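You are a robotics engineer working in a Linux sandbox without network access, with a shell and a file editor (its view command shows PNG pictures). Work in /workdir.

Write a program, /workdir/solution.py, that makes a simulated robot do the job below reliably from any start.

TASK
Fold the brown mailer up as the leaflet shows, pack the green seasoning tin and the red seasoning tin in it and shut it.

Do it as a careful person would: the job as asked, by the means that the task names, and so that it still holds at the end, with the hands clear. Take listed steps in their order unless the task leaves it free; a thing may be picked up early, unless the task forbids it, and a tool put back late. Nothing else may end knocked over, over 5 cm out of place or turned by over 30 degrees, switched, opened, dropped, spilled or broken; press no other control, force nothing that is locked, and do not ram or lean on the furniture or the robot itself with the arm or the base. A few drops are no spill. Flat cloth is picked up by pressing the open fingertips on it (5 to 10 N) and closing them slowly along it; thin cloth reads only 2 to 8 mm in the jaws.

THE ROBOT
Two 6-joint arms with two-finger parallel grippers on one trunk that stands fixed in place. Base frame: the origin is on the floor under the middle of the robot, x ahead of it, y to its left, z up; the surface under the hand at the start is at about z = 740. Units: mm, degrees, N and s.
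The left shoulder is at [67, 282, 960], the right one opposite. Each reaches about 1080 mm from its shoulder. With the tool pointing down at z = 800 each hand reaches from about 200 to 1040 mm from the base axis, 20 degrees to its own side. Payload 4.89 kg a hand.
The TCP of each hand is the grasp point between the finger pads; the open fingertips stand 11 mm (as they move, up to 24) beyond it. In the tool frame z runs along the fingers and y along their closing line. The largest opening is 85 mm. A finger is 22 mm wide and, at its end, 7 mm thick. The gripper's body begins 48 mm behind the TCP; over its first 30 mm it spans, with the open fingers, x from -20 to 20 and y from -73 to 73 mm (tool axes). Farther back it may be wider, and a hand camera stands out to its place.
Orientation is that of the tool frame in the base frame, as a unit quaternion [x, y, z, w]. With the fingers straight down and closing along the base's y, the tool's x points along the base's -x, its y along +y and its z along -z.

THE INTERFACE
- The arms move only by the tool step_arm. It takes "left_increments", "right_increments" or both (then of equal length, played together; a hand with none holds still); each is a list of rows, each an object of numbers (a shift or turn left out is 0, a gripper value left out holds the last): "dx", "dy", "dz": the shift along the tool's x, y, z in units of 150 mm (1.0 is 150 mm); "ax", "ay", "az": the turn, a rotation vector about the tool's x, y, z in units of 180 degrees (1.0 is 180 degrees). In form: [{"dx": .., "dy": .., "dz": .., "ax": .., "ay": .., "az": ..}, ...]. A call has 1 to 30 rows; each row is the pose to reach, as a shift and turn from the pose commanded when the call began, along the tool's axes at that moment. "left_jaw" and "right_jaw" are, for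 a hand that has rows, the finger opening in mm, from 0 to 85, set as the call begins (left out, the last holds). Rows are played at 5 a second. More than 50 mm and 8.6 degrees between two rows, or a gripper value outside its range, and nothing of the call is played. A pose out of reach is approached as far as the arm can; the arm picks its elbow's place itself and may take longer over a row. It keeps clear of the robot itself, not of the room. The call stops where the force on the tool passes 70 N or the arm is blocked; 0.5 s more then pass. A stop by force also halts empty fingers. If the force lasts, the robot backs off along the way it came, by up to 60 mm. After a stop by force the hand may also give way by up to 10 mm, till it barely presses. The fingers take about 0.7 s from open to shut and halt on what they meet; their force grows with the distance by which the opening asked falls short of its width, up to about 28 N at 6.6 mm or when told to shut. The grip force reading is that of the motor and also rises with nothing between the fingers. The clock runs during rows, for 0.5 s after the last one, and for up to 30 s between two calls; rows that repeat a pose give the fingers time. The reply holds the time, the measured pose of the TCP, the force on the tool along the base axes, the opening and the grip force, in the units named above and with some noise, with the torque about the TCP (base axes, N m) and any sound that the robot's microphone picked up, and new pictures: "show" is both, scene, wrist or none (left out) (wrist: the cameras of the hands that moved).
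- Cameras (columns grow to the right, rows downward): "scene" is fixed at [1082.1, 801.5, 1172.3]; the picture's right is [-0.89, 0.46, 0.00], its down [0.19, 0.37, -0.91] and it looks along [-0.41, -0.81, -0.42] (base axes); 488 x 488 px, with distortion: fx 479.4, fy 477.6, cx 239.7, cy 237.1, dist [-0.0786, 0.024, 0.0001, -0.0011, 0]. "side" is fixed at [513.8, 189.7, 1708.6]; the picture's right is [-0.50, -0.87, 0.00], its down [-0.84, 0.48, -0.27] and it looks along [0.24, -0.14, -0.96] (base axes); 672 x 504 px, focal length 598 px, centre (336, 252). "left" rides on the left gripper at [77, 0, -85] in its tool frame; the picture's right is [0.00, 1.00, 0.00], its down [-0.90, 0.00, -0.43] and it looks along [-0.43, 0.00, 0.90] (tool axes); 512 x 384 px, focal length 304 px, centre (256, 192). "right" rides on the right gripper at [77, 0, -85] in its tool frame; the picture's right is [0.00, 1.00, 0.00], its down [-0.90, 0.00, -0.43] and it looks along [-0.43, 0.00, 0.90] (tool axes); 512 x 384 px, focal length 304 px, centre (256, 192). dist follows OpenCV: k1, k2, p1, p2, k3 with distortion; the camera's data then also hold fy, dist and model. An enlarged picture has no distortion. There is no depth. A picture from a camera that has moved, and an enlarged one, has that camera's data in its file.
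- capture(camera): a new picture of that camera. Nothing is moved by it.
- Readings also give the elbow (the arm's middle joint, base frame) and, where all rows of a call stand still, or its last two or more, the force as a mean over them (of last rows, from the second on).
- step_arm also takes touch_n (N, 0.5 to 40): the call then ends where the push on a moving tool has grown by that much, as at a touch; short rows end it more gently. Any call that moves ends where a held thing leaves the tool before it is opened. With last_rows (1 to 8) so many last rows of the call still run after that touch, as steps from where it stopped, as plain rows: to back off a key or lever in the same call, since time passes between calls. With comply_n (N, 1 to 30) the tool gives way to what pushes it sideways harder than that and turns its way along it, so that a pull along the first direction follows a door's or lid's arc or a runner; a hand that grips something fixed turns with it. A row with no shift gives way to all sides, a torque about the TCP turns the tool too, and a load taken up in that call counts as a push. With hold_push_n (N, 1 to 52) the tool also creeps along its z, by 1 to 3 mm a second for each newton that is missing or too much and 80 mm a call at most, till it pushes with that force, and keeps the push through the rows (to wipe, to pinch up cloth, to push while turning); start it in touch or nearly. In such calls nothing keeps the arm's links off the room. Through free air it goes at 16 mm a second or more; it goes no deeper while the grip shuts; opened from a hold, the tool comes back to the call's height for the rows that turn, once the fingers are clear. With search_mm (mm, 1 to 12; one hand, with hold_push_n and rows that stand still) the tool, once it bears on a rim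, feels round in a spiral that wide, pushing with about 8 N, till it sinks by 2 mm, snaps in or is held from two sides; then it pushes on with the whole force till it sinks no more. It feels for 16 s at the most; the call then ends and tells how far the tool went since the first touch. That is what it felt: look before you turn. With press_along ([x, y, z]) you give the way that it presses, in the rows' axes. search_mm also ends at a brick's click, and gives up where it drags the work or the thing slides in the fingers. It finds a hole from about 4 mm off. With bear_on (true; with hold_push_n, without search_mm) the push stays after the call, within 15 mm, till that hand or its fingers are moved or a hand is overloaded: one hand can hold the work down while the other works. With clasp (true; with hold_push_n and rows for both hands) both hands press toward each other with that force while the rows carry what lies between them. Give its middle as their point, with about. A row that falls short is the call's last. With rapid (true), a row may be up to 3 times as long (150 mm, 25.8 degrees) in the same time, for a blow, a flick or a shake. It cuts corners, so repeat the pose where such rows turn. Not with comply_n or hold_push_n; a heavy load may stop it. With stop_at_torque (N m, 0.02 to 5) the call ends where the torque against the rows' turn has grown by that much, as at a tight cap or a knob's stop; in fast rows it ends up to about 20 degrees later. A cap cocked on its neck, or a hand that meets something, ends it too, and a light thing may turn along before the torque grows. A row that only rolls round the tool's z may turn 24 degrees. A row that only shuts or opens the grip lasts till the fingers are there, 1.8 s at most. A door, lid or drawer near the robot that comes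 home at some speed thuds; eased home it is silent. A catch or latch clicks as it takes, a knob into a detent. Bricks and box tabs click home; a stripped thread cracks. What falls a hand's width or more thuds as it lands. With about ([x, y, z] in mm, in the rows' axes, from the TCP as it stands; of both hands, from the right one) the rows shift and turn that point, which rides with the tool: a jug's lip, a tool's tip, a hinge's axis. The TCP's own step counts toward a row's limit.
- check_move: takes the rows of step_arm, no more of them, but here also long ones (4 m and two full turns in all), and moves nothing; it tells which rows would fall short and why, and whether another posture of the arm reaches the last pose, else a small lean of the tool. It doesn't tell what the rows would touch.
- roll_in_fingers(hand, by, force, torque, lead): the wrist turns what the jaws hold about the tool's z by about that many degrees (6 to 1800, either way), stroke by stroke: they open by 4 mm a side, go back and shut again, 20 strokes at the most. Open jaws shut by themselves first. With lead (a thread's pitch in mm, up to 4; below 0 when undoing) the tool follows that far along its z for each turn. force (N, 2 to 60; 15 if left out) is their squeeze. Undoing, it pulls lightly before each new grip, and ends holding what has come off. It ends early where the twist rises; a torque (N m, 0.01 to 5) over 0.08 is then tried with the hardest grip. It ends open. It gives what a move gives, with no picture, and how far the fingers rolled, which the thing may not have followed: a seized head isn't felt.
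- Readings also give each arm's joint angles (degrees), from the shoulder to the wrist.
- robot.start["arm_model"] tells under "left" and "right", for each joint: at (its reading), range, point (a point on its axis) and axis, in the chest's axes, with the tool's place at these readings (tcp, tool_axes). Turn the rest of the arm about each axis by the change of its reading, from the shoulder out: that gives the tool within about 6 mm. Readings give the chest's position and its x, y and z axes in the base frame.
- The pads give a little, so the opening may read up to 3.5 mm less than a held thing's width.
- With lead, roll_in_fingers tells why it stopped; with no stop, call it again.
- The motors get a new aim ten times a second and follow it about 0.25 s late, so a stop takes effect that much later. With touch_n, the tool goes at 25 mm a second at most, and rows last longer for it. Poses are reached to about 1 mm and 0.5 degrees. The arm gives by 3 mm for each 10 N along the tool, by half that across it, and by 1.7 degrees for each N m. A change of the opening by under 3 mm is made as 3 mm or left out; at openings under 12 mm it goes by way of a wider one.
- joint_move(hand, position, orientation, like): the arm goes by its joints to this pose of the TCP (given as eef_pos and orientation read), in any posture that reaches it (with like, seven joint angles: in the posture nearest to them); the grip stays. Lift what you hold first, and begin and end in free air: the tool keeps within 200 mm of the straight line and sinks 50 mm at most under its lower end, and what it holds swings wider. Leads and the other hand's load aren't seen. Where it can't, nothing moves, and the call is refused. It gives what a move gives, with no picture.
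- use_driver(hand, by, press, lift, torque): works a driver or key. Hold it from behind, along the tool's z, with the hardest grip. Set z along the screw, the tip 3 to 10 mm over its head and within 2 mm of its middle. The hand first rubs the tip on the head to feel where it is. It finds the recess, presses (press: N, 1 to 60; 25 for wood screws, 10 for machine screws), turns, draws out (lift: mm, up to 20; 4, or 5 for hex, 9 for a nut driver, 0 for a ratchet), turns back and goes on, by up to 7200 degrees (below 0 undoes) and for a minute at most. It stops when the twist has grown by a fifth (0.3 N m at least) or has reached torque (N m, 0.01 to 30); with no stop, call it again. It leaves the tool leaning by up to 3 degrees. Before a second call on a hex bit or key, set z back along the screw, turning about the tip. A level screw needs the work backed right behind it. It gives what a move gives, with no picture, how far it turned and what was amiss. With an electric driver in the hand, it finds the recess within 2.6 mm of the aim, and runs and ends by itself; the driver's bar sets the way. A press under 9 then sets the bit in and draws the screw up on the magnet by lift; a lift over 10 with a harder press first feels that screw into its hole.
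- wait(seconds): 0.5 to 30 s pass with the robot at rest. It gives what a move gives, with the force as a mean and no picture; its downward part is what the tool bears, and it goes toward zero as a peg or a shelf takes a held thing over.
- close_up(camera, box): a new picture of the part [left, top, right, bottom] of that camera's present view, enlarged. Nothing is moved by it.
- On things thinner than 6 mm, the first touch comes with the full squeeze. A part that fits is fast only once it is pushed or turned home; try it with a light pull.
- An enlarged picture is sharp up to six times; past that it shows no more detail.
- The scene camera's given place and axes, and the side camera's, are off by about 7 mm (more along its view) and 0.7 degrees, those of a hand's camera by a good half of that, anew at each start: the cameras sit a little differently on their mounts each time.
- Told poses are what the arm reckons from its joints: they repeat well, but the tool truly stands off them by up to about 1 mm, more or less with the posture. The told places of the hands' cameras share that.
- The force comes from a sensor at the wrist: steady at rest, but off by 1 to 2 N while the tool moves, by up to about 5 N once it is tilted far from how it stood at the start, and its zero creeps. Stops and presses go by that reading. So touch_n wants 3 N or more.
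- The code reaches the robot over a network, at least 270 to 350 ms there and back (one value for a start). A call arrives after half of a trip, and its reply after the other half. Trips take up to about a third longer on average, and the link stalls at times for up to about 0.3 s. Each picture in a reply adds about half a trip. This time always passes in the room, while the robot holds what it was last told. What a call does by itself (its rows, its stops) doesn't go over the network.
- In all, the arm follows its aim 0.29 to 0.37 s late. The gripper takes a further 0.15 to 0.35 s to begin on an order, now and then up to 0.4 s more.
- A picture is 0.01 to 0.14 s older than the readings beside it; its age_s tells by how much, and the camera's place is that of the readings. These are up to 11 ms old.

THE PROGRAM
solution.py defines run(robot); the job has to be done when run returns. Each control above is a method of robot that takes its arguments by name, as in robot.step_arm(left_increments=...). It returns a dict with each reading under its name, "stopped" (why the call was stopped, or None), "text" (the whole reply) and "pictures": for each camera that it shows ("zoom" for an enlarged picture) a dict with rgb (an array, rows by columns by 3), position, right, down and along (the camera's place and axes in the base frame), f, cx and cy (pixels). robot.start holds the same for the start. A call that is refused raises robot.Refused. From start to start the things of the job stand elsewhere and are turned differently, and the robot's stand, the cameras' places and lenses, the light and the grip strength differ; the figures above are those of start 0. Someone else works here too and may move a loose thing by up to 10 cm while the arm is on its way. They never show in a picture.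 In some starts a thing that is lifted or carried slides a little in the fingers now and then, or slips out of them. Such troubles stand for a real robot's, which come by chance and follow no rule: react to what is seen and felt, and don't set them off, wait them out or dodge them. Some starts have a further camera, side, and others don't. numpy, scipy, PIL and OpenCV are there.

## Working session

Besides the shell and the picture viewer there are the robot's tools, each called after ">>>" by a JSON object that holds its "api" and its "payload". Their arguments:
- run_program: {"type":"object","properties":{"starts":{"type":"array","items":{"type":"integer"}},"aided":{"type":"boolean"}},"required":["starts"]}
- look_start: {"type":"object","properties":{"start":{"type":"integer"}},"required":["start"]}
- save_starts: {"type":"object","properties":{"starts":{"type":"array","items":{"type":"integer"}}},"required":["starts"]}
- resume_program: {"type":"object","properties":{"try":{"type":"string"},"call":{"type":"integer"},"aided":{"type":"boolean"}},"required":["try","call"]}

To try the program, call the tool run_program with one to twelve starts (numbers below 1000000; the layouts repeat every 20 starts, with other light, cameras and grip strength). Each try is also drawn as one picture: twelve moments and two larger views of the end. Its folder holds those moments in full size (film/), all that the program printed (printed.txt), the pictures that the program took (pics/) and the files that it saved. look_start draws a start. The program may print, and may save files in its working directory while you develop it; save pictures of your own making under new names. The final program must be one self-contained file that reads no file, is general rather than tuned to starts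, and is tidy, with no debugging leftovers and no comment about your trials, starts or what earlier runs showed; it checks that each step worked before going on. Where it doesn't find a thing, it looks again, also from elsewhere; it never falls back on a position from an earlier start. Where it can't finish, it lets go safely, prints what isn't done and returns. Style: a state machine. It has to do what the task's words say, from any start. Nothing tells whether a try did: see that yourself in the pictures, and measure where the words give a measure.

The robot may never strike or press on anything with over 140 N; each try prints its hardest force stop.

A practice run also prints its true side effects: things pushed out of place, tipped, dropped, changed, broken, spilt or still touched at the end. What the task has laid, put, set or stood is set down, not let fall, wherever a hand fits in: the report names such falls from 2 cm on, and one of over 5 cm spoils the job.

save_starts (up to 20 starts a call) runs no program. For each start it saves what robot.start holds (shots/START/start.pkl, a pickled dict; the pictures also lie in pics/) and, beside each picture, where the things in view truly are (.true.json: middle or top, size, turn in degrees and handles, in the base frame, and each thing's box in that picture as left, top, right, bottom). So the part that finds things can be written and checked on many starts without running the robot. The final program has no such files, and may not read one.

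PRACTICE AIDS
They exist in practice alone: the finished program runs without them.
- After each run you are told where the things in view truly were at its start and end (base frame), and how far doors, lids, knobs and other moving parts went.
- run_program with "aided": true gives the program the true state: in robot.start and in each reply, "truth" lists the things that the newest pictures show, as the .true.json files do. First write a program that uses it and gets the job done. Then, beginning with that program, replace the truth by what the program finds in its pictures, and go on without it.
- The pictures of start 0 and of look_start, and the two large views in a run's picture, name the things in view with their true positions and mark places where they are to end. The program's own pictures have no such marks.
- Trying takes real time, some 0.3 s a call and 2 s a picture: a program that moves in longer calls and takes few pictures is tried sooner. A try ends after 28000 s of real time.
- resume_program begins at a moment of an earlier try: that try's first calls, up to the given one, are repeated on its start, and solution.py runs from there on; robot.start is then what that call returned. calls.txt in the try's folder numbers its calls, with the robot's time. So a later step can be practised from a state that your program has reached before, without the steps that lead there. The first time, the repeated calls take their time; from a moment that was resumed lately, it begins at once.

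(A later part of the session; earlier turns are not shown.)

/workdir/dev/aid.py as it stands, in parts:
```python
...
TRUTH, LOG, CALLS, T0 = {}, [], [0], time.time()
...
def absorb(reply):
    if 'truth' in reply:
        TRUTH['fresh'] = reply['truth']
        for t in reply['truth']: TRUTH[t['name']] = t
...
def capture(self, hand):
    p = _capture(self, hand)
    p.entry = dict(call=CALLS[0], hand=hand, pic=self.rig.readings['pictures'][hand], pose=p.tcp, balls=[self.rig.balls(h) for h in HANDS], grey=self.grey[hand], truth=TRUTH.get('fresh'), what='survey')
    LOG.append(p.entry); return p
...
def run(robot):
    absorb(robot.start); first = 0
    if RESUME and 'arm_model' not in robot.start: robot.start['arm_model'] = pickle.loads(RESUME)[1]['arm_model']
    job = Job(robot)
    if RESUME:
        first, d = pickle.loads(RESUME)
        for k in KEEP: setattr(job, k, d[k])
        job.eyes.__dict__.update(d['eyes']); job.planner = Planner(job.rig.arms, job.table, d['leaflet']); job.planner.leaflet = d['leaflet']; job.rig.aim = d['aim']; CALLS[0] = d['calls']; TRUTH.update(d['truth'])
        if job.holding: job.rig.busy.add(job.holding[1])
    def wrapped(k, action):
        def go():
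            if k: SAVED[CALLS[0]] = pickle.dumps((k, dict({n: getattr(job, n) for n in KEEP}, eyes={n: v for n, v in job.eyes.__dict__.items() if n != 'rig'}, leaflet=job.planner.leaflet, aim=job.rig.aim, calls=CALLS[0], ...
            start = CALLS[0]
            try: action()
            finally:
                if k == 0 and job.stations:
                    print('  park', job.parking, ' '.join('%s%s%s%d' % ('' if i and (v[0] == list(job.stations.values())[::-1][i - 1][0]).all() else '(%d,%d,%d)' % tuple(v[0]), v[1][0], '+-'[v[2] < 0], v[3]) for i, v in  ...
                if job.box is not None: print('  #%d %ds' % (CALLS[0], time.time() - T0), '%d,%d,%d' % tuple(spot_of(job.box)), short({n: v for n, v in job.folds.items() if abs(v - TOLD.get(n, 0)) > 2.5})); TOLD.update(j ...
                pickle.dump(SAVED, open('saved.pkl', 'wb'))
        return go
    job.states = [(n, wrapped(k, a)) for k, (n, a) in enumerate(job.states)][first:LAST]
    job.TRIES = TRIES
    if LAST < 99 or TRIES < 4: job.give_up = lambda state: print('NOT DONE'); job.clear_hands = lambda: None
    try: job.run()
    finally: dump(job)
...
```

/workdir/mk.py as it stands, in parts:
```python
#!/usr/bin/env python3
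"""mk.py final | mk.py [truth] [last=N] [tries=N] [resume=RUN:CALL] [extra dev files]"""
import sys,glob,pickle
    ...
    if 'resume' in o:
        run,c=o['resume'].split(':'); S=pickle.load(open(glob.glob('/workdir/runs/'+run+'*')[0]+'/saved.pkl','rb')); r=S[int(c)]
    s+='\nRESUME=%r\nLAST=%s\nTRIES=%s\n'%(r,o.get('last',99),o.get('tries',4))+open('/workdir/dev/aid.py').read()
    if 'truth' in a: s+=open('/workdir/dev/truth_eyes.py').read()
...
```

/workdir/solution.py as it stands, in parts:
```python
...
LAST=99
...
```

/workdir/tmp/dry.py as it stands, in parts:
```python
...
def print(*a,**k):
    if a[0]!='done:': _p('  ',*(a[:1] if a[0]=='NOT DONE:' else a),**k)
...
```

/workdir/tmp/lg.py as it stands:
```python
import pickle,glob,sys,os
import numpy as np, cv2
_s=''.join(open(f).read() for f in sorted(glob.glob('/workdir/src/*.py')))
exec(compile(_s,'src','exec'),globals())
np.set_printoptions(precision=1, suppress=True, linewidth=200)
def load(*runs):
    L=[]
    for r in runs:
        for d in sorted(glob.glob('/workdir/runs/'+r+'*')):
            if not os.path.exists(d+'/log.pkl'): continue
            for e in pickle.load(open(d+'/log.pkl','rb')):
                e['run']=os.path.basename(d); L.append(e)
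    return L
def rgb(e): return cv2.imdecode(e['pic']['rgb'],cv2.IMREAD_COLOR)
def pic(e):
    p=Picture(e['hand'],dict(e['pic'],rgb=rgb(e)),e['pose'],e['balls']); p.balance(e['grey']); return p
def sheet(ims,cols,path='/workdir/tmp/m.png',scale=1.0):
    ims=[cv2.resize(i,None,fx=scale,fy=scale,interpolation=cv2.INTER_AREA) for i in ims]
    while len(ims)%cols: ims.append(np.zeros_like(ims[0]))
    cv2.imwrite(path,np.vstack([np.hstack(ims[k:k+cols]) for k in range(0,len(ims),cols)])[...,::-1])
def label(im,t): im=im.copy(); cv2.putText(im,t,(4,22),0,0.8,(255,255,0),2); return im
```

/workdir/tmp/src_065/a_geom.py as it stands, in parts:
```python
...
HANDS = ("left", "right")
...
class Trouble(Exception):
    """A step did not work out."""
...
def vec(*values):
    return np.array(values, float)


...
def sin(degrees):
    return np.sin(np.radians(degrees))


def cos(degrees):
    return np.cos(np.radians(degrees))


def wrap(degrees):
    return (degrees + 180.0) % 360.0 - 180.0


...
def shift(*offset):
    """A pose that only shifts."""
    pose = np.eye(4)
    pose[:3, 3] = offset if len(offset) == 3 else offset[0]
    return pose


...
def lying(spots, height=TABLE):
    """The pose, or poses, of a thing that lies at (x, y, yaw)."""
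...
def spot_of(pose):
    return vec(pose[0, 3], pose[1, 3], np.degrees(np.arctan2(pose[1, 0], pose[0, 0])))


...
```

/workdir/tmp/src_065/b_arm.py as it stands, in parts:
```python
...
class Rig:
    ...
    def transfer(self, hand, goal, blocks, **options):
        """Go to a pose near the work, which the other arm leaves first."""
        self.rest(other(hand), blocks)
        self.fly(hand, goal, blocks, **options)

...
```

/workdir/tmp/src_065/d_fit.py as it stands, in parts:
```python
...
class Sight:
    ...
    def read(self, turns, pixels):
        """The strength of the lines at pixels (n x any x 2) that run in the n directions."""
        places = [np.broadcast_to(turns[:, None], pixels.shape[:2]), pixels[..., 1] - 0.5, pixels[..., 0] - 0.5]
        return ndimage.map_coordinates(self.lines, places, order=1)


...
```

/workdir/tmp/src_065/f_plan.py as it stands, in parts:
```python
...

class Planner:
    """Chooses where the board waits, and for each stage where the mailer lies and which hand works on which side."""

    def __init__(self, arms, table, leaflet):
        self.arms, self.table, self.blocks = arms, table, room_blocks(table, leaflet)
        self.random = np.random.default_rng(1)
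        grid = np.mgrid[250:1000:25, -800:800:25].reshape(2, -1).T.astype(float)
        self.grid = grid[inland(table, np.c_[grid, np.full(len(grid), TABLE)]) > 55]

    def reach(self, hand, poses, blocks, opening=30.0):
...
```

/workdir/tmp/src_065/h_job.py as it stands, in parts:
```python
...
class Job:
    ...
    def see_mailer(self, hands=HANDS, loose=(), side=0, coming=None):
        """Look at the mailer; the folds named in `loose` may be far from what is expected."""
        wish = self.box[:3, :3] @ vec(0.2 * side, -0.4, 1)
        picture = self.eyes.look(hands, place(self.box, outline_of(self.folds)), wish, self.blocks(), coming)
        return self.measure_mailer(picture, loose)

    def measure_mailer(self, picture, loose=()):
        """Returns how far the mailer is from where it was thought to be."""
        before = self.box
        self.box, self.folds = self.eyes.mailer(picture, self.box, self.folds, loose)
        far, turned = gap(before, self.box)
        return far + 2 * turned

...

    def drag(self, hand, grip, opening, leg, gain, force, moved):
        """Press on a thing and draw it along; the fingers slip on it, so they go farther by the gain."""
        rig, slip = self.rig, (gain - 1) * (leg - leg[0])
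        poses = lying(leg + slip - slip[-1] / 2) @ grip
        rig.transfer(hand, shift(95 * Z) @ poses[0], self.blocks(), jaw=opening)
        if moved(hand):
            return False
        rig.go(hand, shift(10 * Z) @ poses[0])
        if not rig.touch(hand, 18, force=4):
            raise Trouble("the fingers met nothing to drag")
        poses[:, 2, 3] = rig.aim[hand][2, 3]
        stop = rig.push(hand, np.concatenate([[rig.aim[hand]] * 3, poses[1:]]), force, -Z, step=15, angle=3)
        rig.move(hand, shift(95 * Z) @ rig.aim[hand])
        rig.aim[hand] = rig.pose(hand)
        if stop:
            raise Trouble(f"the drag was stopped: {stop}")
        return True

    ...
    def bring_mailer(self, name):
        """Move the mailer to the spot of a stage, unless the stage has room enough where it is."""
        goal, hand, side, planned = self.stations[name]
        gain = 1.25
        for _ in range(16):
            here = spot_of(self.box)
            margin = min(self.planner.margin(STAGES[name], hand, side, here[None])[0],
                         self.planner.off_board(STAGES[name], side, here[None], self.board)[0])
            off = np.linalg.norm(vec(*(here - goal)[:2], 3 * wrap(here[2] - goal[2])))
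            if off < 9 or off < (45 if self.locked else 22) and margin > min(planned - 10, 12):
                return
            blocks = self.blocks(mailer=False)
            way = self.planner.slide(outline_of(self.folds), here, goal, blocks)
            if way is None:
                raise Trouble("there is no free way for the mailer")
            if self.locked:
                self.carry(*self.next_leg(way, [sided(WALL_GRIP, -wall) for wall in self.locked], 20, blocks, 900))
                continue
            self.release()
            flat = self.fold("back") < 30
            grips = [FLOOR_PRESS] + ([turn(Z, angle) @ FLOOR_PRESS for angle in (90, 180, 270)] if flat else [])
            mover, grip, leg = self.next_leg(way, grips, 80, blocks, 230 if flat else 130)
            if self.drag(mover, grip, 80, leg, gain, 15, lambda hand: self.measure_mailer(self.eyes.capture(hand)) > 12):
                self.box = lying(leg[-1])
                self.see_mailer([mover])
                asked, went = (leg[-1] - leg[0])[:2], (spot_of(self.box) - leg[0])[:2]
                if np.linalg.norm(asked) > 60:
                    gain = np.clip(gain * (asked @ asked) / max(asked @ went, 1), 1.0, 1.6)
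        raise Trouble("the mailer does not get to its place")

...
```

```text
truly, at the end (base frame, mm): brown mailer middle [377.0, 152.0, 741.0], turned -60.0 degrees; seasoning tin middle [400.0, 121.0, 752.0], turned 29.0 degrees; seasoning tin middle [363.0, 186.0, 752.0], turned 30.0 degrees; prep board middle [521.0, 301.0, 743.0], turned 1.0 degrees; brown mailer back wall middle [423.0, 178.0, 773.0], turned to 91.0 degrees (shut 90.0, open 0.0); brown mailer lid middle [377.0, 152.0, 804.0], turned to 89.5 degrees (shut 90.0, open 0.0); brown mailer left wall top middle [332.0, 230.0, 804.0], turned to 93.6 degrees (shut 90.0, open 0.0); brown mailer left lid wing middle [338.0, 220.0, 781.0], turned to 98.4 degrees (shut 90.0, open 0.0); brown mailer left outer wall middle [330.0, 233.0, 773.0], turned to 89.6 degrees (shut 90.0, open 0.0); brown mailer right wall top middle [421.0, 73.0, 804.0], turned to 92.1 degrees (shut 90.0, open 0.0); brown mailer right lid wing middle [416.0, 83.0, 781.0], turned to 97.1 degrees (shut 90.0, open 0.0); brown mailer right inner wall middle [419.0, 76.0, 773.0], turned to 87.3 degrees (shut 90.0, open 0.0); brown mailer right outer wall middle [423.0, 70.0, 773.0], turned to 89.6 degrees (shut 90.0, open 0.0); brown mailer tuck flap middle [332.0, 126.0, 776.0], turned to 90.1 degrees (shut 90.0, open 0.0); brown mailer front wall middle [329.0, 125.0, 773.0], turned to 89.3 degrees (shut 90.0, open 0.0); mailer leaflet middle [819.0, 583.0, 873.0], turned -92.0 degrees
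truly, parts that move: brown mailer left inner wall turns from 90 (shut) to 0 (open) degrees: 0 at the start, 0 to 109.1 on the way, 85.8 at the end; brown mailer left wall top turns from 90 (shut) to 0 (open) degrees: 0 at the start, 0 to 99 on the way, 93.6 at the end; brown mailer left front ear turns from 90 (shut) to 0 (open) degrees: -0 at the start, -34.4 to 160.1 on the way, 89.5 at the end; brown mailer left outer wall turns from 90 (shut) to 0 (open) degrees: -0 at the start, -0.4 to 90.5 on the way, 89.6 at the end; brown mailer left back ear turns from 90 (shut) to 0 (open) degrees: 0 at the start, -39.4 to 162.8 on the way, 89.5 at the end; brown mailer front wall turns from 90 (shut) to 0 (open) degrees: 0 at the start, 0 to 150 on the way, 89.3 at the end; brown mailer back wall turns from 90 (shut) to 0 (open) degrees: -0 at the start, -0 to 150.9 on the way, 91 at the end; brown mailer right back ear turns from 90 (shut) to 0 (open) degrees: 0 at the start, -39.4 to 157.5 on the way, 89.5 at the end
  park [850. 225.   1.] (375,225,-45)r-38 l-38 l-37 l-37 (475,275,-75)r+41 r+41 (550,150,-75)l-25 l-43 l-43 r+43 l-43 (375,150,-60)l+39 l-38
  #19 64s 388,637,-77 
  #28 91s 388,637,-77 
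  #72 192s 377,225,-48 
  #95 265s 379,226,-48 fr=17
  #124 350s 378,226,-48 tu=18
  #153 455s 378,225,-48 ba=91 li=4 be-=-19 be+=-19
  #164 504s 380,227,-49 fr=90 fe-=-17 fe+=-17
  #202 631s 482,282,-74 ba=73 be+=94
  #209 681s 482,282,-74 fr=79 fe+=92
  #233 774s 482,284,-74 fr=90 ba=91 i+=20
  !! 238 stopped in row 10 (left hand): the force on the tool passed its limit at 70 N (the readings are from after the stop); the commanded pose is now the measured one
  #238 795s 482,284,-74 
trouble (roll the first side over): the right hand was stopped: stopped in row 10 (left hand): the force on the tool passed its limit at 70 N (the readings are from after the stop); the commanded pose is now the measured one
  #258 862s 480,287,-77 ba=82 fe+=90 be+=87 o+=52 t+=37 w+=3 i+=69
trouble (roll the first side over): the side wall is not locked
  #274 913s 480,287,-77 ba=88 o+=90 t+=90 i+=90
  #317 1082s 551,152,-75 be-=97
  #324 1142s 550,152,-75 fe-=94
  #336 1197s 547,150,-75 t-=17 i-=3 t+=93 i+=87
  #355 1296s 545,150,-75 fe-=90 be-=90 o-=90 t-=95 i-=86
  #363 1372s 543,149,-75 w-=98
  #389 1495s 541,147,-75 w+=97
  #416 1617s 539,148,-75 li=-20 tu=69
  #465 1742s 375,151,-59 t+=92
  #488 1793s 376,151,-61 
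  #518 1902s 377,152,-59 li=90 tu=90
  #553 1976s 377,152,-59

start 9: the program ran to its end; ended at 1578 s after 529 calls; force stops 0; side effects: none; picture: runs/065_start9/film.png
truly, at the start (base frame, mm): brown mailer middle [380.0, 720.0, 741.0], turned -81.0 degrees; seasoning tin middle [390.0, 391.0, 756.0], turned 178.0 degrees; brown mailer inside top [384.0, 721.0, 743.0], turned -81.0 degrees; seasoning tin middle [387.0, 291.0, 756.0], turned 178.0 degrees; brown mailer left front ear middle [279.0, 819.0, 741.0], turned to -0.0 degrees (shut 90.0, open 0.0); brown mailer left inner wall middle [349.0, 912.0, 741.0], turned to 0.0 degrees (shut 90.0, open 0.0); brown mailer left wall top middle [354.0, 878.0, 741.0], turned to 0.0 degrees (shut 90.0, open 0.0); brown mailer left outer wall middle [360.0, 843.0, 741.0], turned to -0.0 degrees (shut 90.0, open 0.0); brown mailer front wall middle [296.0, 706.0, 741.0], turned to 0.0 degrees (shut 90.0, open 0.0); brown mailer left back ear middle [445.0, 846.0, 741.0], turned to 0.0 degrees (shut 90.0, open 0.0); prep board middle [388.0, 341.0, 743.0], turned 178.0 degrees
truly, at the end (base frame, mm): brown mailer middle [575.0, 202.0, 741.0], turned -75.0 degrees; seasoning tin middle [590.0, 164.0, 752.0], turned -165.0 degrees; brown mailer inside top [579.0, 203.0, 743.0], turned -75.0 degrees; seasoning tin middle [570.0, 237.0, 752.0], turned -165.0 degrees; brown mailer left wall top middle [551.0, 289.0, 804.0], turned to 93.4 degrees (shut 90.0, open 0.0); prep board middle [392.0, 340.0, 743.0], turned 178.0 degrees; brown mailer left outer wall middle [551.0, 292.0, 773.0], turned to 89.6 degrees (shut 90.0, open 0.0); brown mailer left lid wing middle [555.0,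 279.0, 780.0], turned to 95.4 degrees (shut 90.0, open 0.0); brown mailer lid middle [576.0, 202.0, 803.0], turned to 91.0 degrees (shut 90.0, open 0.0); brown mailer front wall middle [523.0, 187.0, 773.0], turned to 89.4 degrees (shut 90.0, open 0.0); brown mailer tuck flap middle [526.0, 188.0, 773.0], turned to 88.6 degrees (shut 90.0, open 0.0); brown mailer back wall middle [627.0, 216.0, 773.0], turned to 91.0 degrees (shut 90.0, open 0.0); brown mailer right wall top middle [599.0, 115.0, 804.0], turned to 93.3 degrees (shut 90.0, open 0.0); brown mailer right lid wing middle [597.0, 126.0, 780.0], turned to 98.6 degrees (shut 90.0, open 0.0); brown mailer right inner wall middle [598.0, 118.0, 773.0], turned to 86.0 degrees (shut 90.0, open 0.0); brown mailer right outer wall middle [600.0, 112.0, 773.0], turned to 89.6 degrees (shut 90.0, open 0.0)
truly, parts that move: brown mailer left front ear turns from 90 (shut) to 0 (open) degrees: -0 at the start, -34.3 to 167.2 on the way, 89.5 at the end; brown mailer left inner wall turns from 90 (shut) to 0 (open) degrees: 0 at the start, 0 to 109.9 on the way, 86 at the end; brown mailer left wall top turns from 90 (shut) to 0 (open) degrees: 0 at the start, 0 to 99 on the way, 93.4 at the end; brown mailer left outer wall turns from 90 (shut) to 0 (open) degrees: -0 at the start, -0.3 to 90.5 on the way, 89.6 at the end; brown mailer front wall turns from 90 (shut) to 0 (open) degrees: 0 at the start, 0 to 149.9 on the way, 89.4 at the end; brown mailer left back ear turns from 90 (shut) to 0 (open) degrees: 0 at the start, -35.2 to 158.9 on the way, 89.5 at the end; brown mailer back wall turns from 90 (shut) to 0 (open) degrees: -0 at the start, -0 to 149.9 on the way, 91 at the end; brown mailer right back ear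 turns from 90 (shut) to 0 (open) degrees: 0 at the start, -35.2 to 156.9 on the way, 90 at the end
  park [850. 175.  -2.] (475,225,-60)r-40 l-44 l-26 l-50 (450,325,-75)r+37 r+37 (575,200,-75)l-25 l-41 l-45 r+45 l-45 l+45 l-37
  #19 70s 380,720,-81 
  #29 99s 380,720,-81 
  #84 246s 473,226,-57 
  #108 327s 474,227,-58 fr=14
  #140 431s 473,227,-58 tu=18
  #171 543s 473,226,-57 ba=89 be-=-17 be+=-17
  #182 597s 475,227,-58 fr=90 fe-=-17 fe+=-17
  #219 734s 450,328,-71 ba=72 be+=94
  #228 789s 450,328,-71 fr=78 fe+=91
  #253 887s 450,329,-71 fr=90 ba=90 t+=5 i+=18
  #274 966s 450,328,-72 be+=90 o+=90 t+=95 i+=85
  #302 1110s 577,200,-75 be-=94
  #309 1177s 577,201,-75 fe-=99
  #320 1232s 577,201,-75 t-=16 i-=4
  #339 1331s 576,201,-75 fe-=90 be-=90 o-=90 t-=94 i-=86
  #346 1403s 576,201,-75 w-=96
  #375 1536s 577,200,-75 w+=99
  #403 1666s 576,202,-75 li=-20 tu=69
  #436 1746s 575,201,-75 
  #460 1808s 575,201,-75 
  #491 1925s 576,201,-74 li=91 tu=88
  #529 2014s 576,201,-74

start 13: the program ran to its end; ended at 1459 s after 515 calls; force stops 0; side effects: none; picture: runs/065_start13/film.png
truly, at the start (base frame, mm): brown mailer middle [755.0, 136.0, 741.0], turned -156.0 degrees; seasoning tin middle [576.0, -77.0, 756.0], turned 104.0 degrees; brown mailer inside top [756.0, 132.0, 743.0], turned -156.0 degrees; seasoning tin middle [479.0, -101.0, 756.0], turned 104.0 degrees; prep board middle [527.0, -89.0, 743.0], turned 104.0 degrees; brown mailer right front ear middle [616.0, 165.0, 741.0], turned to -0.0 degrees (shut 90.0, open 0.0); brown mailer front wall middle [720.0, 213.0, 741.0], turned to 0.0 degrees (shut 90.0, open 0.0); brown mailer right lid wing middle [729.0, -62.0, 741.0], turned to 0.0 degrees (shut 90.0, open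 0.0); brown mailer right outer wall middle [641.0, 84.0, 741.0], turned to -0.0 degrees (shut 90.0, open 0.0); brown mailer right wall top middle [609.0, 69.0, 741.0], turned to 0.0 degrees (shut 90.0, open 0.0); brown mailer right inner wall middle [578.0, 55.0, 741.0], turned to 0.0 degrees (shut 90.0, open 0.0); brown mailer right back ear middle [686.0, 12.0, 741.0], turned to 0.0 degrees (shut 90.0, open 0.0); brown mailer left front ear middle [824.0, 259.0, 741.0], turned to -0.0 degrees (shut 90.0, open 0.0); brown mailer back wall middle [790.0, 58.0, 741.0], turned to -0.0 degrees (shut 90.0, open 0.0); brown mailer tuck flap middle [858.0, -92.0, 741.0], turned to -0.0 degrees (shut 90.0, open 0.0); brown mailer lid middle [825.0, -19.0, 741.0], turned to -0.0 degrees (shut 90.0, open 0.0)
truly, at the end (base frame, mm): brown mailer middle [699.0, 49.0, 741.0], turned -74.0 degrees; seasoning tin middle [714.0, 14.0, 752.0], turned -165.0 degrees; brown mailer inside top [703.0, 50.0, 743.0], turned -74.0 degrees; seasoning tin middle [695.0, 85.0, 752.0], turned -164.0 degrees; prep board middle [524.0, -86.0, 743.0], turned 104.0 degrees; brown mailer front wall middle [647.0, 35.0, 773.0], turned to 89.3 degrees (shut 90.0, open 0.0); brown mailer tuck flap middle [650.0, 35.0, 774.0], turned to 89.3 degrees (shut 90.0, open 0.0); brown mailer right wall top middle [723.0, -38.0, 804.0], turned to 93.0 degrees (shut 90.0, open 0.0); brown mailer right front ear middle [694.0, -46.0, 772.0], turned to 89.5 degrees (shut 90.0, open 0.0); brown mailer lid middle [700.0, 49.0, 803.0], turned to 90.3 degrees (shut 90.0, open 0.0); brown mailer right lid wing middle [721.0, -27.0, 780.0], turned to 97.0 degrees (shut 90.0, open 0.0); brown mailer right inner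 wall middle [722.0, -34.0, 773.0], turned to 86.4 degrees (shut 90.0, open 0.0); brown mailer right outer wall middle [724.0, -41.0, 773.0], turned to 89.6 degrees (shut 90.0, open 0.0); brown mailer left wall top middle [675.0, 136.0, 804.0], turned to 93.4 degrees (shut 90.0, open 0.0); brown mailer left lid wing middle [679.0, 126.0, 780.0], turned to 96.6 degrees (shut 90.0, open 0.0); brown mailer left inner wall middle [676.0, 132.0, 773.0], turned to 85.9 degrees (shut 90.0, open 0.0)
truly, parts that move: brown mailer right front ear turns from 90 (shut) to 0 (open) degrees: -0 at the start, -30.4 to 153.8 on the way, 89.5 at the end; brown mailer front wall turns from 90 (shut) to 0 (open) degrees: 0 at the start, 0 to 149.1 on the way, 89.3 at the end; brown mailer right lid wing turns from 90 (shut) to 0 (open) degrees: 0 at the start, 0 to 164.3 on the way, 97 at the end; brown mailer right outer wall turns from 90 (shut) to 0 (open) degrees: -0 at the start, -0.1 to 90.4 on the way, 89.6 at the end; brown mailer right wall top turns from 90 (shut) to 0 (open) degrees: 0 at the start, 0 to 98.5 on the way, 93 at the end; brown mailer right inner wall turns from 90 (shut) to 0 (open) degrees: 0 at the start, 0 to 109.4 on the way, 86.4 at the end; brown mailer right back ear turns from 90 (shut) to 0 (open) degrees: 0 at the start, -39 to 150.2 on the way, 89.5 at the end; brown mailer left front ear turns from 90 (shut) to 0 (open) degrees: -0 at the start, -30.4 to 163.9 on the way, 89.5 at the end
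  park [ 750. -425.  104.] (650,0,-135)l-34 r-39 r-32 l-26 r+75 r+68 (675,-50,-90)l-46 l-45 l-67 r+67 (700,50,-75)r+49 r+50 l-43
  #20 85s 755,136,-156 
  #32 123s 755,136,-156 
  #67 207s 652,-4,-138 
  #87 264s 654,-5,-138 fr=17
  #117 360s 654,-5,-138 tu=18
  #149 476s 653,-5,-138 ba=90 be-=-19 be+=-19
  #180 566s 655,-7,-139 fr=89 fe-=-14 fe+=-14
  #204 664s 656,-7,-139 ba=78 be+=90
  #211 714s 656,-7,-139 fr=78 fe+=92
  #234 807s 658,-6,-139 fr=89 ba=91 t+=16 i+=6
  #253 879s 658,-6,-139 o+=90 t+=94 i+=85
  #297 1051s 676,-49,-90 be-=97
  #305 1117s 675,-49,-90 fe-=97
  #316 1174s 675,-49,-90 t-=18 i-=3
  #336 1280s 670,-49,-90 fe-=90 be-=90 o-=90 t-=94 i-=86
  #344 1355s 668,-49,-90 w-=97
  #370 1484s 668,-51,-90 w+=97
  #415 1666s 701,49,-74 li=-19 tu=69
  #446 1745s 698,49,-74 
  #467 1790s 699,49,-75 
  #496 1902s 699,49,-74 li=90 tu=89
  #515 1945s 699,49,-74

start 15: the program ran to its end; ended at 1493 s after 520 calls; force stops 0; side effects: none; picture: runs/065_start15/film.png
truly, at the start (base frame, mm): brown mailer middle [429.0, 623.0, 741.0], turned -99.0 degrees; seasoning tin middle [454.0, 234.0, 756.0], turned -2.0 degrees; brown mailer inside top [433.0, 623.0, 743.0], turned -99.0 degrees; seasoning tin middle [457.0, 334.0, 756.0], turned -2.0 degrees; brown mailer left front ear middle [363.0, 749.0, 741.0], turned to -0.0 degrees (shut 90.0, open 0.0); brown mailer left outer wall middle [448.0, 747.0, 741.0], turned to -0.0 degrees (shut 90.0, open 0.0); brown mailer front wall middle [345.0, 636.0, 741.0], turned to 0.0 degrees (shut 90.0, open 0.0); brown mailer left wall top middle [454.0, 781.0, 741.0], turned to 0.0 degrees (shut 90.0, open 0.0); brown mailer left inner wall middle [459.0, 815.0, 741.0], turned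 to 0.0 degrees (shut 90.0, open 0.0); brown mailer left back ear middle [530.0, 723.0, 741.0], turned to 0.0 degrees (shut 90.0, open 0.0); brown mailer right front ear middle [328.0, 524.0, 741.0], turned to -0.0 degrees (shut 90.0, open 0.0); brown mailer back wall middle [514.0, 610.0, 741.0], turned to -0.0 degrees (shut 90.0, open 0.0); prep board middle [455.0, 284.0, 743.0], turned -2.0 degrees; brown mailer right outer wall middle [410.0, 500.0, 741.0], turned to -0.0 degrees (shut 90.0, open 0.0); brown mailer left lid wing middle [613.0, 701.0, 741.0], turned to 0.0 degrees (shut 90.0, open 0.0)
truly, at the end (base frame, mm): seasoning tin middle [627.0, 66.0, 752.0], turned 16.0 degrees; seasoning tin middle [608.0, 135.0, 752.0], turned 15.0 degrees; brown mailer left wall top middle [590.0, 185.0, 804.0], turned to 93.6 degrees (shut 90.0, open 0.0); prep board middle [456.0, 285.0, 743.0], turned -1.0 degrees; brown mailer left outer wall middle [589.0, 188.0, 773.0], turned to 89.6 degrees (shut 90.0, open 0.0); brown mailer left lid wing middle [593.0, 175.0, 780.0], turned to 95.7 degrees (shut 90.0, open 0.0); brown mailer lid middle [614.0, 98.0, 803.0], turned to 90.7 degrees (shut 90.0, open 0.0); brown mailer tuck flap middle [564.0, 84.0, 773.0], turned to 88.9 degrees (shut 90.0, open 0.0); brown mailer front wall middle [561.0, 84.0, 773.0], turned to 89.3 degrees (shut 90.0, open 0.0); brown mailer back wall middle [665.0, 112.0, 773.0], turned to 91.0 degrees (shut 90.0, open 0.0); brown mailer right wall top middle [637.0, 11.0, 804.0], turned to 93.6 degrees (shut 90.0, open 0.0); brown mailer right inner wall middle [636.0, 14.0, 773.0], turned to 85.7 degrees (shut 90.0, open 0.0)
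truly, parts that move: brown mailer left front ear turns from 90 (shut) to 0 (open) degrees: -0 at the start, -27.8 to 162.4 on the way, 89.5 at the end; brown mailer left outer wall turns from 90 (shut) to 0 (open) degrees: -0 at the start, -0.5 to 90.5 on the way, 89.6 at the end; brown mailer front wall turns from 90 (shut) to 0 (open) degrees: 0 at the start, 0 to 148.3 on the way, 89.3 at the end; brown mailer left wall top turns from 90 (shut) to 0 (open) degrees: 0 at the start, 0 to 98.9 on the way, 93.6 at the end; brown mailer left inner wall turns from 90 (shut) to 0 (open) degrees: 0 at the start, 0 to 102.1 on the way, 85.7 at the end; brown mailer left back ear turns from 90 (shut) to 0 (open) degrees: 0 at the start, -31.4 to 163.4 on the way, 89.5 at the end; brown mailer right front ear turns from 90 (shut) to 0 (open) degrees: -0 at the start, -27.8 to 153.4 on the way, 89.6 at the end; brown mailer back wall turns from 90 (shut) to 0 (open) degrees: -0 at the start, -0 to 149 on the way, 91 at the end
  park [925. 175.  -2.] (475,225,-75)r+36 l-25 l-12 r+43 r+38 r+38 (625,100,-75)l-41 l-41 l-41 r+41 l-41 l+41 l-33
  #21 101s 429,623,-99 
  #33 138s 429,623,-99 
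  #76 240s 477,217,-71 
  #98 304s 480,218,-71 fr=18
  #127 392s 479,217,-71 tu=18
  #156 494s 479,217,-71 ba=89 be-=-15 be+=-15
  #186 584s 482,220,-70 fr=88 fe-=-13 fe+=-13
  #212 682s 482,220,-70 ba=76 be+=91
  #219 733s 482,220,-70 fr=78 fe+=91
  #245 832s 482,220,-70 fr=89 ba=89 t+=5 i+=18
  #265 909s 482,220,-70 o+=90 t+=95 i+=85
  #308 1083s 627,101,-75 be-=97
  #318 1155s 626,101,-75 fe-=96
  #329 1211s 623,100,-75 t-=14 i-=6
  #350 1318s 621,100,-75 fe-=90 be-=90 o-=90 t-=95 i-=86
  #359 1400s 620,100,-75 w-=96
  #383 1517s 618,96,-75 w+=96
  #410 1644s 615,98,-75 li=-22 tu=71
  #442 1725s 612,97,-75 
  #464 1776s 613,98,-75 
  #496 1890s 614,98,-75 li=91 tu=89
  #520 1948s 614,98,-75
```

```bash
cd /workdir
cat > tmp/t1.py <<'EOF'
exec(open('/workdir/tmp/lg.py').read())
L=load('065_start0')
for e in L:
    if e['what']=='mailer' and e['call']<130: print(e['call'],e['hand'][0],'thought',spot_of(e['box']),'true',spot_of(e['true_box']),'tcp',e['pose'][:3,3], end=' | ' if 0 else '\n')
EOF
python3 tmp/t1.py | head -24; sed -n 45,60p runs/065_start0/calls.txt | cut -c1-220
```

```text
17 l thought [ 790.  195. -154.] true [ 785.  201. -154.] tcp [ 749.2  206.6 1018.2]
45 l thought [ 785.  201. -154.] true [ 785.  201. -154.] tcp [798.2 222.3 851.7]
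53 l thought [ 655.   88. -107.] true [ 639.   98. -126.] tcp [ 645.5  116.4 1019. ]
55 l thought [ 639.   98. -126.] true [ 639.   98. -126.] tcp [643.7 115.  851.3]
64 l thought [540.8  -7.9 -69.2] true [523.  -6. -97.] tcp [ 528.9  -35.5 1018.6]
66 l thought [523.  -6. -97.] true [523.  -6. -97.] tcp [515.3  -3.5 850.9]
75 l thought [525. -25. -60.] true [513. -22. -92.] tcp [ 517.8  -77.1 1019. ]
77 l thought [513. -22. -92.] true [513. -22. -92.] tcp [505.1 -21.  850.7]
86 l thought [525. -25. -60.] true [510. -29. -90.] tcp [ 518.6  -77.6 1019. ]
88 l thought [510. -29. -90.] true [510. -29. -90.] tcp [500.7 -29.5 850.7]
97 l thought [525. -25. -60.] true [509. -31. -90.] tcp [ 517.8  -77.3 1019.1]
99 l thought [509. -31. -90.] true [509. -31. -90.] tcp [499.2 -30.7 851.3]
107 l thought [525. -25. -60.] true [509. -33. -89.] tcp [ 517.9  -78.  1019.2]
109 l thought [509. -33. -89.] true [509. -33. -89.] tcp [500.  -33.8 851.3]
118 l thought [525. -25. -60.] true [509. -33. -89.] tcp [ 517.   -77.5 1018.5]
120 l thought [509. -33. -89.] true [509. -33. -89.] tcp [499.5 -32.7 850.8]
128 l thought [525. -25. -60.] true [509. -33. -89.] tcp [ 518.2  -77.6 1019.1]
45 138.6 s capture
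46 140.4 s step_arm
47 143.4 s step_arm
48 150.5 s step_arm
49 153.3 s step_arm
50 154.7 s step_arm
51 156.1 s step_arm
52 158.2 s step_arm
53 158.5 s capture
54 160.8 s step_arm
55 161.2 s capture
56 163.2 s step_arm
57 166.1 s step_arm
58 173.1 s step_arm
59 175.1 s step_arm
60 176.5 s step_arm
```

```bash
cd /workdir && cat dev/trace.py dev/exp.py; cat > tmp/t1.py <<'EOF'
exec(open('/workdir/tmp/lg.py').read())
def one(run): 
    return pickle.load(open('/workdir/runs/%s/log.pkl'%run,'rb'))
ims=[]
for run,lo,hi in (('065_start1',400,409),('065_start2',330,338),('065_start3',590,606),('065_start9',265,275)):
    e=[e for e in one(run) if lo<=e['call']<=hi][-1]; ims.append(label(rgb(e),run[4:]+' %d'%e['call']))
sheet(ims,2)
EOF
python3 tmp/t1.py; sed -n 386,408p runs/065_start1/calls.txt | tr '\n' ';'; grep -c . runs/065_start1/printed.txt; ls runs/065_start1
```

```text
_call2 = Rig.call
JOB = []
_init = Job.__init__
def init(self, robot):
    _init(self, robot); JOB.append(self)
Job.__init__ = init
def call2(self, control, **a):
    r = _call2(self, control, **a)
    if control != 'capture' and JOB:
        hand = 'left' if 'left_increments' in a else 'right'; B = true_box(); F = true_folds(); tabs = ''
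        for s in SIDES:
            if F.get(('outer', s), 0) > 60 and s not in JOB[0].locked:
                p = place(panel_poses(F)['inner', s], (s * 227.2, 0, 1.5)); tabs += ' tab %.1f %.1f' % (abs(p[0]), p[2])
        keys = {k: v for k, v in F.items() if WATCH(k)}
        SHOWN.update(keys)
        print(file=TRACE, *('   ', CALLS[0], hand[0], (B[:3, :3].T @ self.force(hand)).round(), 'w%.1f' % self.opening(hand), place(inverse(B) @ self.pose(hand), (0, 0, tip_reach(self.opening(hand)))).round(), short(keys) + tabs, spot_of(B).round(), [l for l in r['text'].splitlines() if l.startswith('heard')] or '', (r.get('stopped') or '')[:90])); TRACE.flush()
    return r
Rig.call = call2
WATCH = lambda k: k not in SHOWN or abs(SHOWN[k] - true_folds()[k]) > 1.5
SHOWN = {}

TRACE = open('trace.txt', 'w')
def run(robot):
    absorb(robot.start); job = Job(robot); first, d = pickle.loads(RESUME)
    for k in KEEP: setattr(job, k, d[k])
    job.eyes.__dict__.update(d['eyes']); job.planner = Planner(job.rig.arms, job.table, d['leaflet']); job.rig.aim = d['aim']; TRUTH.update(d['truth'])
    if job.holding: job.rig.busy.add(job.holding[1])
    try: experiment(job, job.rig)
    finally: dump(job)
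def tell(rig, hand, label=''):
    B = true_box(); F = true_folds(); out = ''
    for s in SIDES:
        if F.get(('outer', s), 0) > 60: p = place(panel_poses(F)['inner', s], (s * 227.2, 0, 1.5)); out += ' o%.0f t%.0f i%.0f tab %.1f %.1f' % (F['outer', s], F['top', s], F['inner', s], abs(p[0]), p[2])
    print(label, B[:3, :3].T @ rig.force(hand), 'w%.1f g%.0f' % (rig.opening(hand), rig.readings[hand + '_grasp_force']), place(inverse(B) @ rig.pose(hand), (0, 0, 24.2)), out, 'clicks', rig.clicks)
386 1075.8 s capture;387 1081.4 s step_arm;388 1082.8 s step_arm;389 1084.0 s step_arm;390 1088.0 s step_arm;391 1091.0 s step_arm;392 1094.8 s step_arm;393 1096.6 s step_arm;394 1098.4 s step_arm;395 1100.4 s step_arm;396 1102.0 s step_arm;397 1103.5 s step_arm;398 1105.0 s step_arm;399 1106.3 s step_arm;400 1107.9 s step_arm;401 1110.1 s step_arm;402 1114.3 s step_arm;403 1118.1 s step_arm;404 1120.5 s step_arm;405 1126.3 s step_arm;406 1127.7 s step_arm;407 1128.1 s capture;408 1128.6 s capture;30
calls.txt
film
film.png
log.pkl
pics
printed.txt
saved.pkl
solution.py
```

View /workdir/tmp/m.png

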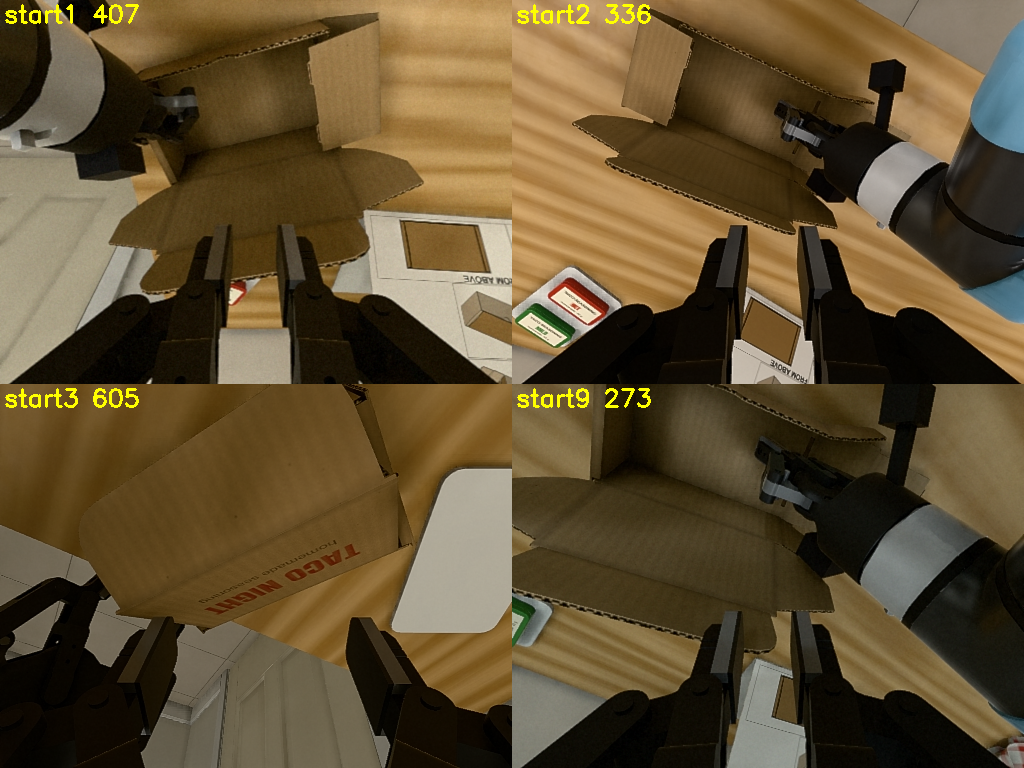

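```bash
cd /workdir && python3 - <<'EOF'
s=open('mk.py').read()
s=s.replace("""        run,c=o['resume'].split(':'); S=pickle.load(open(glob.glob('/workdir/runs/'+run+'*')[0]+'/saved.pkl','rb')); r=S[int(c)]
""","""        r=[]
        for one in o['resume'].split(','):
            run,c,*last=one.split(':'); S=pickle.load(open(sorted(glob.glob('/workdir/runs/'+run+'*'))[0]+'/saved.pkl','rb')); k,d=pickle.loads(S[int(c)])
            d['last']=k+int(last[0]) if last else 99; r.append(pickle.dumps((k,d)))
""")
s=s.replace("[resume=RUN:CALL]","[resume=RUN:CALL[:NSTATES],...]")
open('mk.py','w').write(s)
s=open('dev/aid.py').read()
s=s.replace("""    absorb(robot.start); first = 0
""","""    global RESUME, LAST
    absorb(robot.start); first = 0
    if RESUME:
        RESUME = min(RESUME, key=lambda r: sum(np.linalg.norm(pickle.loads(r)[1]['aim'][h][:3, 3] - robot.start[h + '_eef_pos']) for h in HANDS) + abs(pickle.loads(r)[1].get('clock', robot.start['clock']) - robot.start['clock'])); LAST = min(LAST, pickle.loads(RESUME)[1]['last'])
""")
s=s.replace("calls=CALLS[0], truth=TRUTH)))","calls=CALLS[0], truth=TRUTH, clock=job.rig.readings['clock'])))")
open('dev/aid.py','w').write(s)
s=open('src/h_job.py').read()
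a=s.index("    def drag(self, hand"); b=s.index("        rig.transfer(hand, shift(95 * Z) @ poses[0]")
s=s[:a]+'''    def drag(self, hand, grip, opening, leg, gains, force, moved):
        """Press on a thing and draw it along; the fingers slip on it, so they go farther by the gains."""
        rig, slip = self.rig, (np.asarray(gains) - 1) * (leg - leg[0])
        poses = lying(leg + slip - slip[-1] / 2) @ grip
'''+s[b:]
s=s.replace("        gain = 1.25\n","        gains = vec(1.25, 1.25, 1.7)\n")
a=s.index("            if self.drag(mover, grip, 80"); b=s.index('        raise Trouble("the mailer does not get to its place")')
s=s[:a]+'''            if self.drag(mover, grip, 80, circling(leg), gains, 15,
                         lambda hand: self.measure_mailer(self.eyes.capture(hand)) > 12):
                self.box = lying(leg[-1])
                self.see_mailer([mover])
                asked, went = leg[-1] - leg[0], spot_of(self.box) - leg[0]
                if np.linalg.norm(asked[:2]) > 60:
                    gains[:2] = np.clip(gains[0] * (asked[:2] @ asked[:2]) / max(asked[:2] @ went[:2], 1), 1.0, 1.6)
                if abs(asked[2]) > 10:
                    gains[2] = np.clip(gains[2] / max(wrap(went[2]) / asked[2], 0.1), 1.0, 2.4)
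'''+s[b:]
open('src/h_job.py','w').write(s)
s=open('src/f_plan.py').read()
s=s.replace('''class Planner:
''','''def circling(leg):
    """Card under two fingers only turns while it slides, so a leg that mostly turns goes in small loops."""
    loops = int((abs(leg[-1, 2] - leg[0, 2]) / 0.25 - np.linalg.norm(np.diff(leg[:, :2], axis=0), axis=1).sum()) / 90 + 0.8)
    if loops < 1:
        return leg
    parts = np.linspace(0, 1, 10 * loops + len(leg))
    spots = np.column_stack([np.interp(parts, np.linspace(0, 1, len(leg)), column) for column in leg.T])
    return spots + 14 * np.column_stack([sin(360 * loops * parts), cos(360 * loops * parts) - 1, 0 * parts])


class Planner:
''')
open('src/f_plan.py','w').write(s)
EOF
./mk.py truth tries=1 resume=065_start0:39:1,065_start1:386:1,065_start2:317:1,065_start3:575:1 trace
```

```text
2078 lines
```

>>> {"api": "resume_program", "payload": {"try": "065_start0", "call": 39, "aided": true}}

```text
start 0: the program ran to its end; ended at 318 s after 69 calls; force stops 0; side effects: tin board was pushed out of place; picture: runs/066_start0/film.png
truly, at the start (base frame, mm): brown mailer middle [785.0, 201.0, 741.0], turned -154.0 degrees; seasoning tin middle [675.0, -125.0, 756.0], turned 93.0 degrees; brown mailer inside top [786.0, 197.0, 743.0], turned -154.0 degrees; seasoning tin middle [576.0, -129.0, 756.0], turned 93.0 degrees; brown mailer right front ear middle [646.0, 227.0, 741.0], turned to -0.0 degrees (shut 90.0, open 0.0); brown mailer front wall middle [747.0, 277.0, 741.0], turned to 0.0 degrees (shut 90.0, open 0.0); brown mailer right wall top middle [641.0, 131.0, 741.0], turned to 0.0 degrees (shut 90.0, open 0.0); brown mailer right inner wall middle [610.0, 116.0, 741.0], turned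 to 0.0 degrees (shut 90.0, open 0.0); brown mailer right outer wall middle [672.0, 146.0, 741.0], turned to -0.0 degrees (shut 90.0, open 0.0); prep board middle [625.0, -127.0, 743.0], turned 93.0 degrees; brown mailer right back ear middle [719.0, 75.0, 741.0], turned to 0.0 degrees (shut 90.0, open 0.0); brown mailer left front ear middle [850.0, 326.0, 741.0], turned to -0.0 degrees (shut 90.0, open 0.0); brown mailer back wall middle [822.0, 124.0, 741.0], turned to -0.0 degrees (shut 90.0, open 0.0); brown mailer left outer wall middle [897.0, 255.0, 741.0], turned to -0.0 degrees (shut 90.0, open 0.0); brown mailer right lid wing middle [764.0, 2.0, 741.0], turned to 0.0 degrees (shut 90.0, open 0.0)
truly, at the end (base frame, mm): brown mailer middle [531.0, -26.0, 742.0], turned -54.0 degrees; seasoning tin middle [748.0, -391.0, 756.0], turned 93.0 degrees; brown mailer inside top [535.0, -24.0, 743.0], turned -54.0 degrees; seasoning tin middle [649.0, -397.0, 756.0], turned 93.0 degrees; brown mailer right outer wall middle [604.0, -127.0, 742.0], turned to 0.1 degrees (shut 90.0, open 0.0); brown mailer right front ear middle [530.0, -167.0, 742.0], turned to 0.0 degrees (shut 90.0, open 0.0); brown mailer right wall top middle [625.0, -156.0, 742.0], turned to 0.0 degrees (shut 90.0, open 0.0); brown mailer right back ear middle [666.0, -69.0, 742.0], turned to 0.1 degrees (shut 90.0, open 0.0); brown mailer front wall middle [462.0, -76.0, 742.0], turned to 0.1 degrees (shut 90.0, open 0.0); brown mailer right inner wall middle [645.0, -183.0, 742.0], turned to -0.0 degrees (shut 90.0, open 0.0); brown mailer back wall middle [601.0, 24.0, 742.0], turned to 0.0 degrees (shut 90.0, open 0.0); brown mailer right lid wing middle [730.0, -12.0, 742.0], turned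 to 0.1 degrees (shut 90.0, open 0.0); brown mailer lid middle [669.0, 73.0, 742.0], turned to -0.0 degrees (shut 90.0, open 0.0); brown mailer left outer wall middle [458.0, 75.0, 742.0], turned to 0.1 degrees (shut 90.0, open 0.0); brown mailer left front ear middle [397.0, 17.0, 742.0], turned to 0.0 degrees (shut 90.0, open 0.0); brown mailer left back ear middle [533.0, 116.0, 742.0], turned to 0.1 degrees (shut 90.0, open 0.0)
truly, parts that move: brown mailer right front ear turns from 90 (shut) to 0 (open) degrees: -0 at the start, -0 to -0 on the way, 0 at the end; brown mailer front wall turns from 90 (shut) to 0 (open) degrees: 0 at the start, 0 to 0.1 on the way, 0.1 at the end; brown mailer right wall top turns from 90 (shut) to 0 (open) degrees: 0 at the start, 0 to 0 on the way, 0 at the end; brown mailer right inner wall turns from 90 (shut) to 0 (open) degrees: 0 at the start, 0 to 0 on the way, -0 at the end; brown mailer right outer wall turns from 90 (shut) to 0 (open) degrees: -0 at the start, -0 to 0.2 on the way, 0.1 at the end; brown mailer right back ear turns from 90 (shut) to 0 (open) degrees: 0 at the start, 0 to 0.1 on the way, 0.1 at the end; brown mailer left front ear turns from 90 (shut) to 0 (open) degrees: -0 at the start, -0 to -0 on the way, 0 at the end; brown mailer back wall turns from 90 (shut) to 0 (open) degrees: -0 at the start, -0 to -0 on the way, 0 at the end
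  #108 362s 531,-26,-54
```

>>> {"api": "resume_program", "payload": {"try": "065_start2", "call": 317, "aided": true}}

```text
start 2: the program ran to its end; ended at 950 s after 21 calls; force stops 0; side effects: tin board was pushed out of place; gift box is still touched; picture: runs/067_start2/film.png
truly, at the start (base frame, mm): brown mailer middle [793.0, 154.0, 741.0], turned -136.0 degrees; seasoning tin middle [683.0, -209.0, 756.0], turned 17.0 degrees; brown mailer inside top [796.0, 151.0, 743.0], turned -136.0 degrees; seasoning tin middle [654.0, -113.0, 756.0], turned 17.0 degrees; brown mailer left front ear middle [816.0, 294.0, 741.0], turned to -0.0 degrees (shut 90.0, open 0.0); prep board middle [669.0, -161.0, 743.0], turned 17.0 degrees; brown mailer front wall middle [734.0, 216.0, 741.0], turned to 0.0 degrees (shut 90.0, open 0.0); brown mailer left outer wall middle [883.0, 241.0, 741.0], turned to -0.0 degrees (shut 90.0, open 0.0); brown mailer left wall top middle [908.0, 265.0, 741.0], turned to 0.0 degrees (shut 90.0, open 0.0); brown mailer left inner wall middle [933.0, 289.0, 741.0], turned to 0.0 degrees (shut 90.0, open 0.0); brown mailer right front ear middle [653.0, 136.0, 741.0], turned to -0.0 degrees (shut 90.0, open 0.0); brown mailer right inner wall middle [653.0, 20.0, 741.0], turned to 0.0 degrees (shut 90.0, open 0.0); brown mailer left back ear middle [933.0, 173.0, 741.0], turned to 0.0 degrees (shut 90.0, open 0.0); brown mailer right outer wall middle [703.0, 67.0, 741.0], turned to -0.0 degrees (shut 90.0, open 0.0); brown mailer right wall top middle [678.0, 43.0, 741.0], turned to 0.0 degrees (shut 90.0, open 0.0); brown mailer back wall middle [852.0, 93.0, 741.0], turned to -0.0 degrees (shut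 90.0, open 0.0)
truly, at the end (base frame, mm): brown mailer middle [600.0, -26.0, 741.0], turned -135.0 degrees; seasoning tin middle [850.0, -528.0, 756.0], turned 18.0 degrees; brown mailer inside top [603.0, -29.0, 743.0], turned -135.0 degrees; seasoning tin middle [820.0, -432.0, 756.0], turned 18.0 degrees; brown mailer front wall middle [562.0, 12.0, 773.0], turned to 88.9 degrees (shut 90.0, open 0.0); brown mailer left outer wall middle [688.0, 63.0, 742.0], turned to 0.1 degrees (shut 90.0, open 0.0); brown mailer left front ear middle [637.0, 97.0, 771.0], turned to -13.1 degrees (shut 90.0, open 0.0); brown mailer back wall middle [639.0, -65.0, 773.0], turned to 88.7 degrees (shut 90.0, open 0.0); brown mailer left back ear middle [723.0, 12.0, 771.0], turned to -13.9 degrees (shut 90.0, open 0.0); brown mailer left wall top middle [713.0, 88.0, 742.0], turned to 0.0 degrees (shut 90.0, open 0.0); brown mailer left lid wing middle [714.0, 9.0, 857.0], turned to 0.0 degrees (shut 90.0, open 0.0); brown mailer lid middle [640.0, -65.0, 857.0], turned to 0.6 degrees (shut 90.0, open 0.0); brown mailer left inner wall middle [737.0, 112.0, 742.0], turned to -0.0 degrees (shut 90.0, open 0.0); brown mailer right front ear middle [515.0, -69.0, 772.0], turned to 88.8 degrees (shut 90.0, open 0.0); brown mailer tuck flap middle [634.0, -59.0, 936.0], turned to 19.8 degrees (shut 90.0, open 0.0); brown mailer right back ear middle [559.0, -112.0, 772.0], turned to 88.9 degrees (shut 90.0, open 0.0)
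truly, parts that move: brown mailer left front ear turns from 90 (shut) to 0 (open) degrees: -0 at the start, -28.2 to 0.1 on the way, -13.1 at the end; brown mailer front wall turns from 90 (shut) to 0 (open) degrees: 0 at the start, 0 to 148.6 on the way, 88.9 at the end; brown mailer left outer wall turns from 90 (shut) to 0 (open) degrees: -0 at the start, -0 to 0.1 on the way, 0.1 at the end; brown mailer left wall top turns from 90 (shut) to 0 (open) degrees: 0 at the start, 0 to 0 on the way, 0 at the end; brown mailer left inner wall turns from 90 (shut) to 0 (open) degrees: 0 at the start, 0 to 0 on the way, -0 at the end; brown mailer right front ear turns from 90 (shut) to 0 (open) degrees: -0 at the start, -28.2 to 151.5 on the way, 88.8 at the end; brown mailer right inner wall turns from 90 (shut) to 0 (open) degrees: 0 at the start, 0 to 95 on the way, 95 at the end; brown mailer left back ear turns from 90 (shut) to 0 (open) degrees: 0 at the start, -29.5 to 0.1 on the way, -13.9 at the end
  #338 972s 600,-26,-135 fr=89 ba=89 fe-=-13 be-=-14 fe+=89 be+=89 o+=89 t+=76 i+=95 tu=20
```

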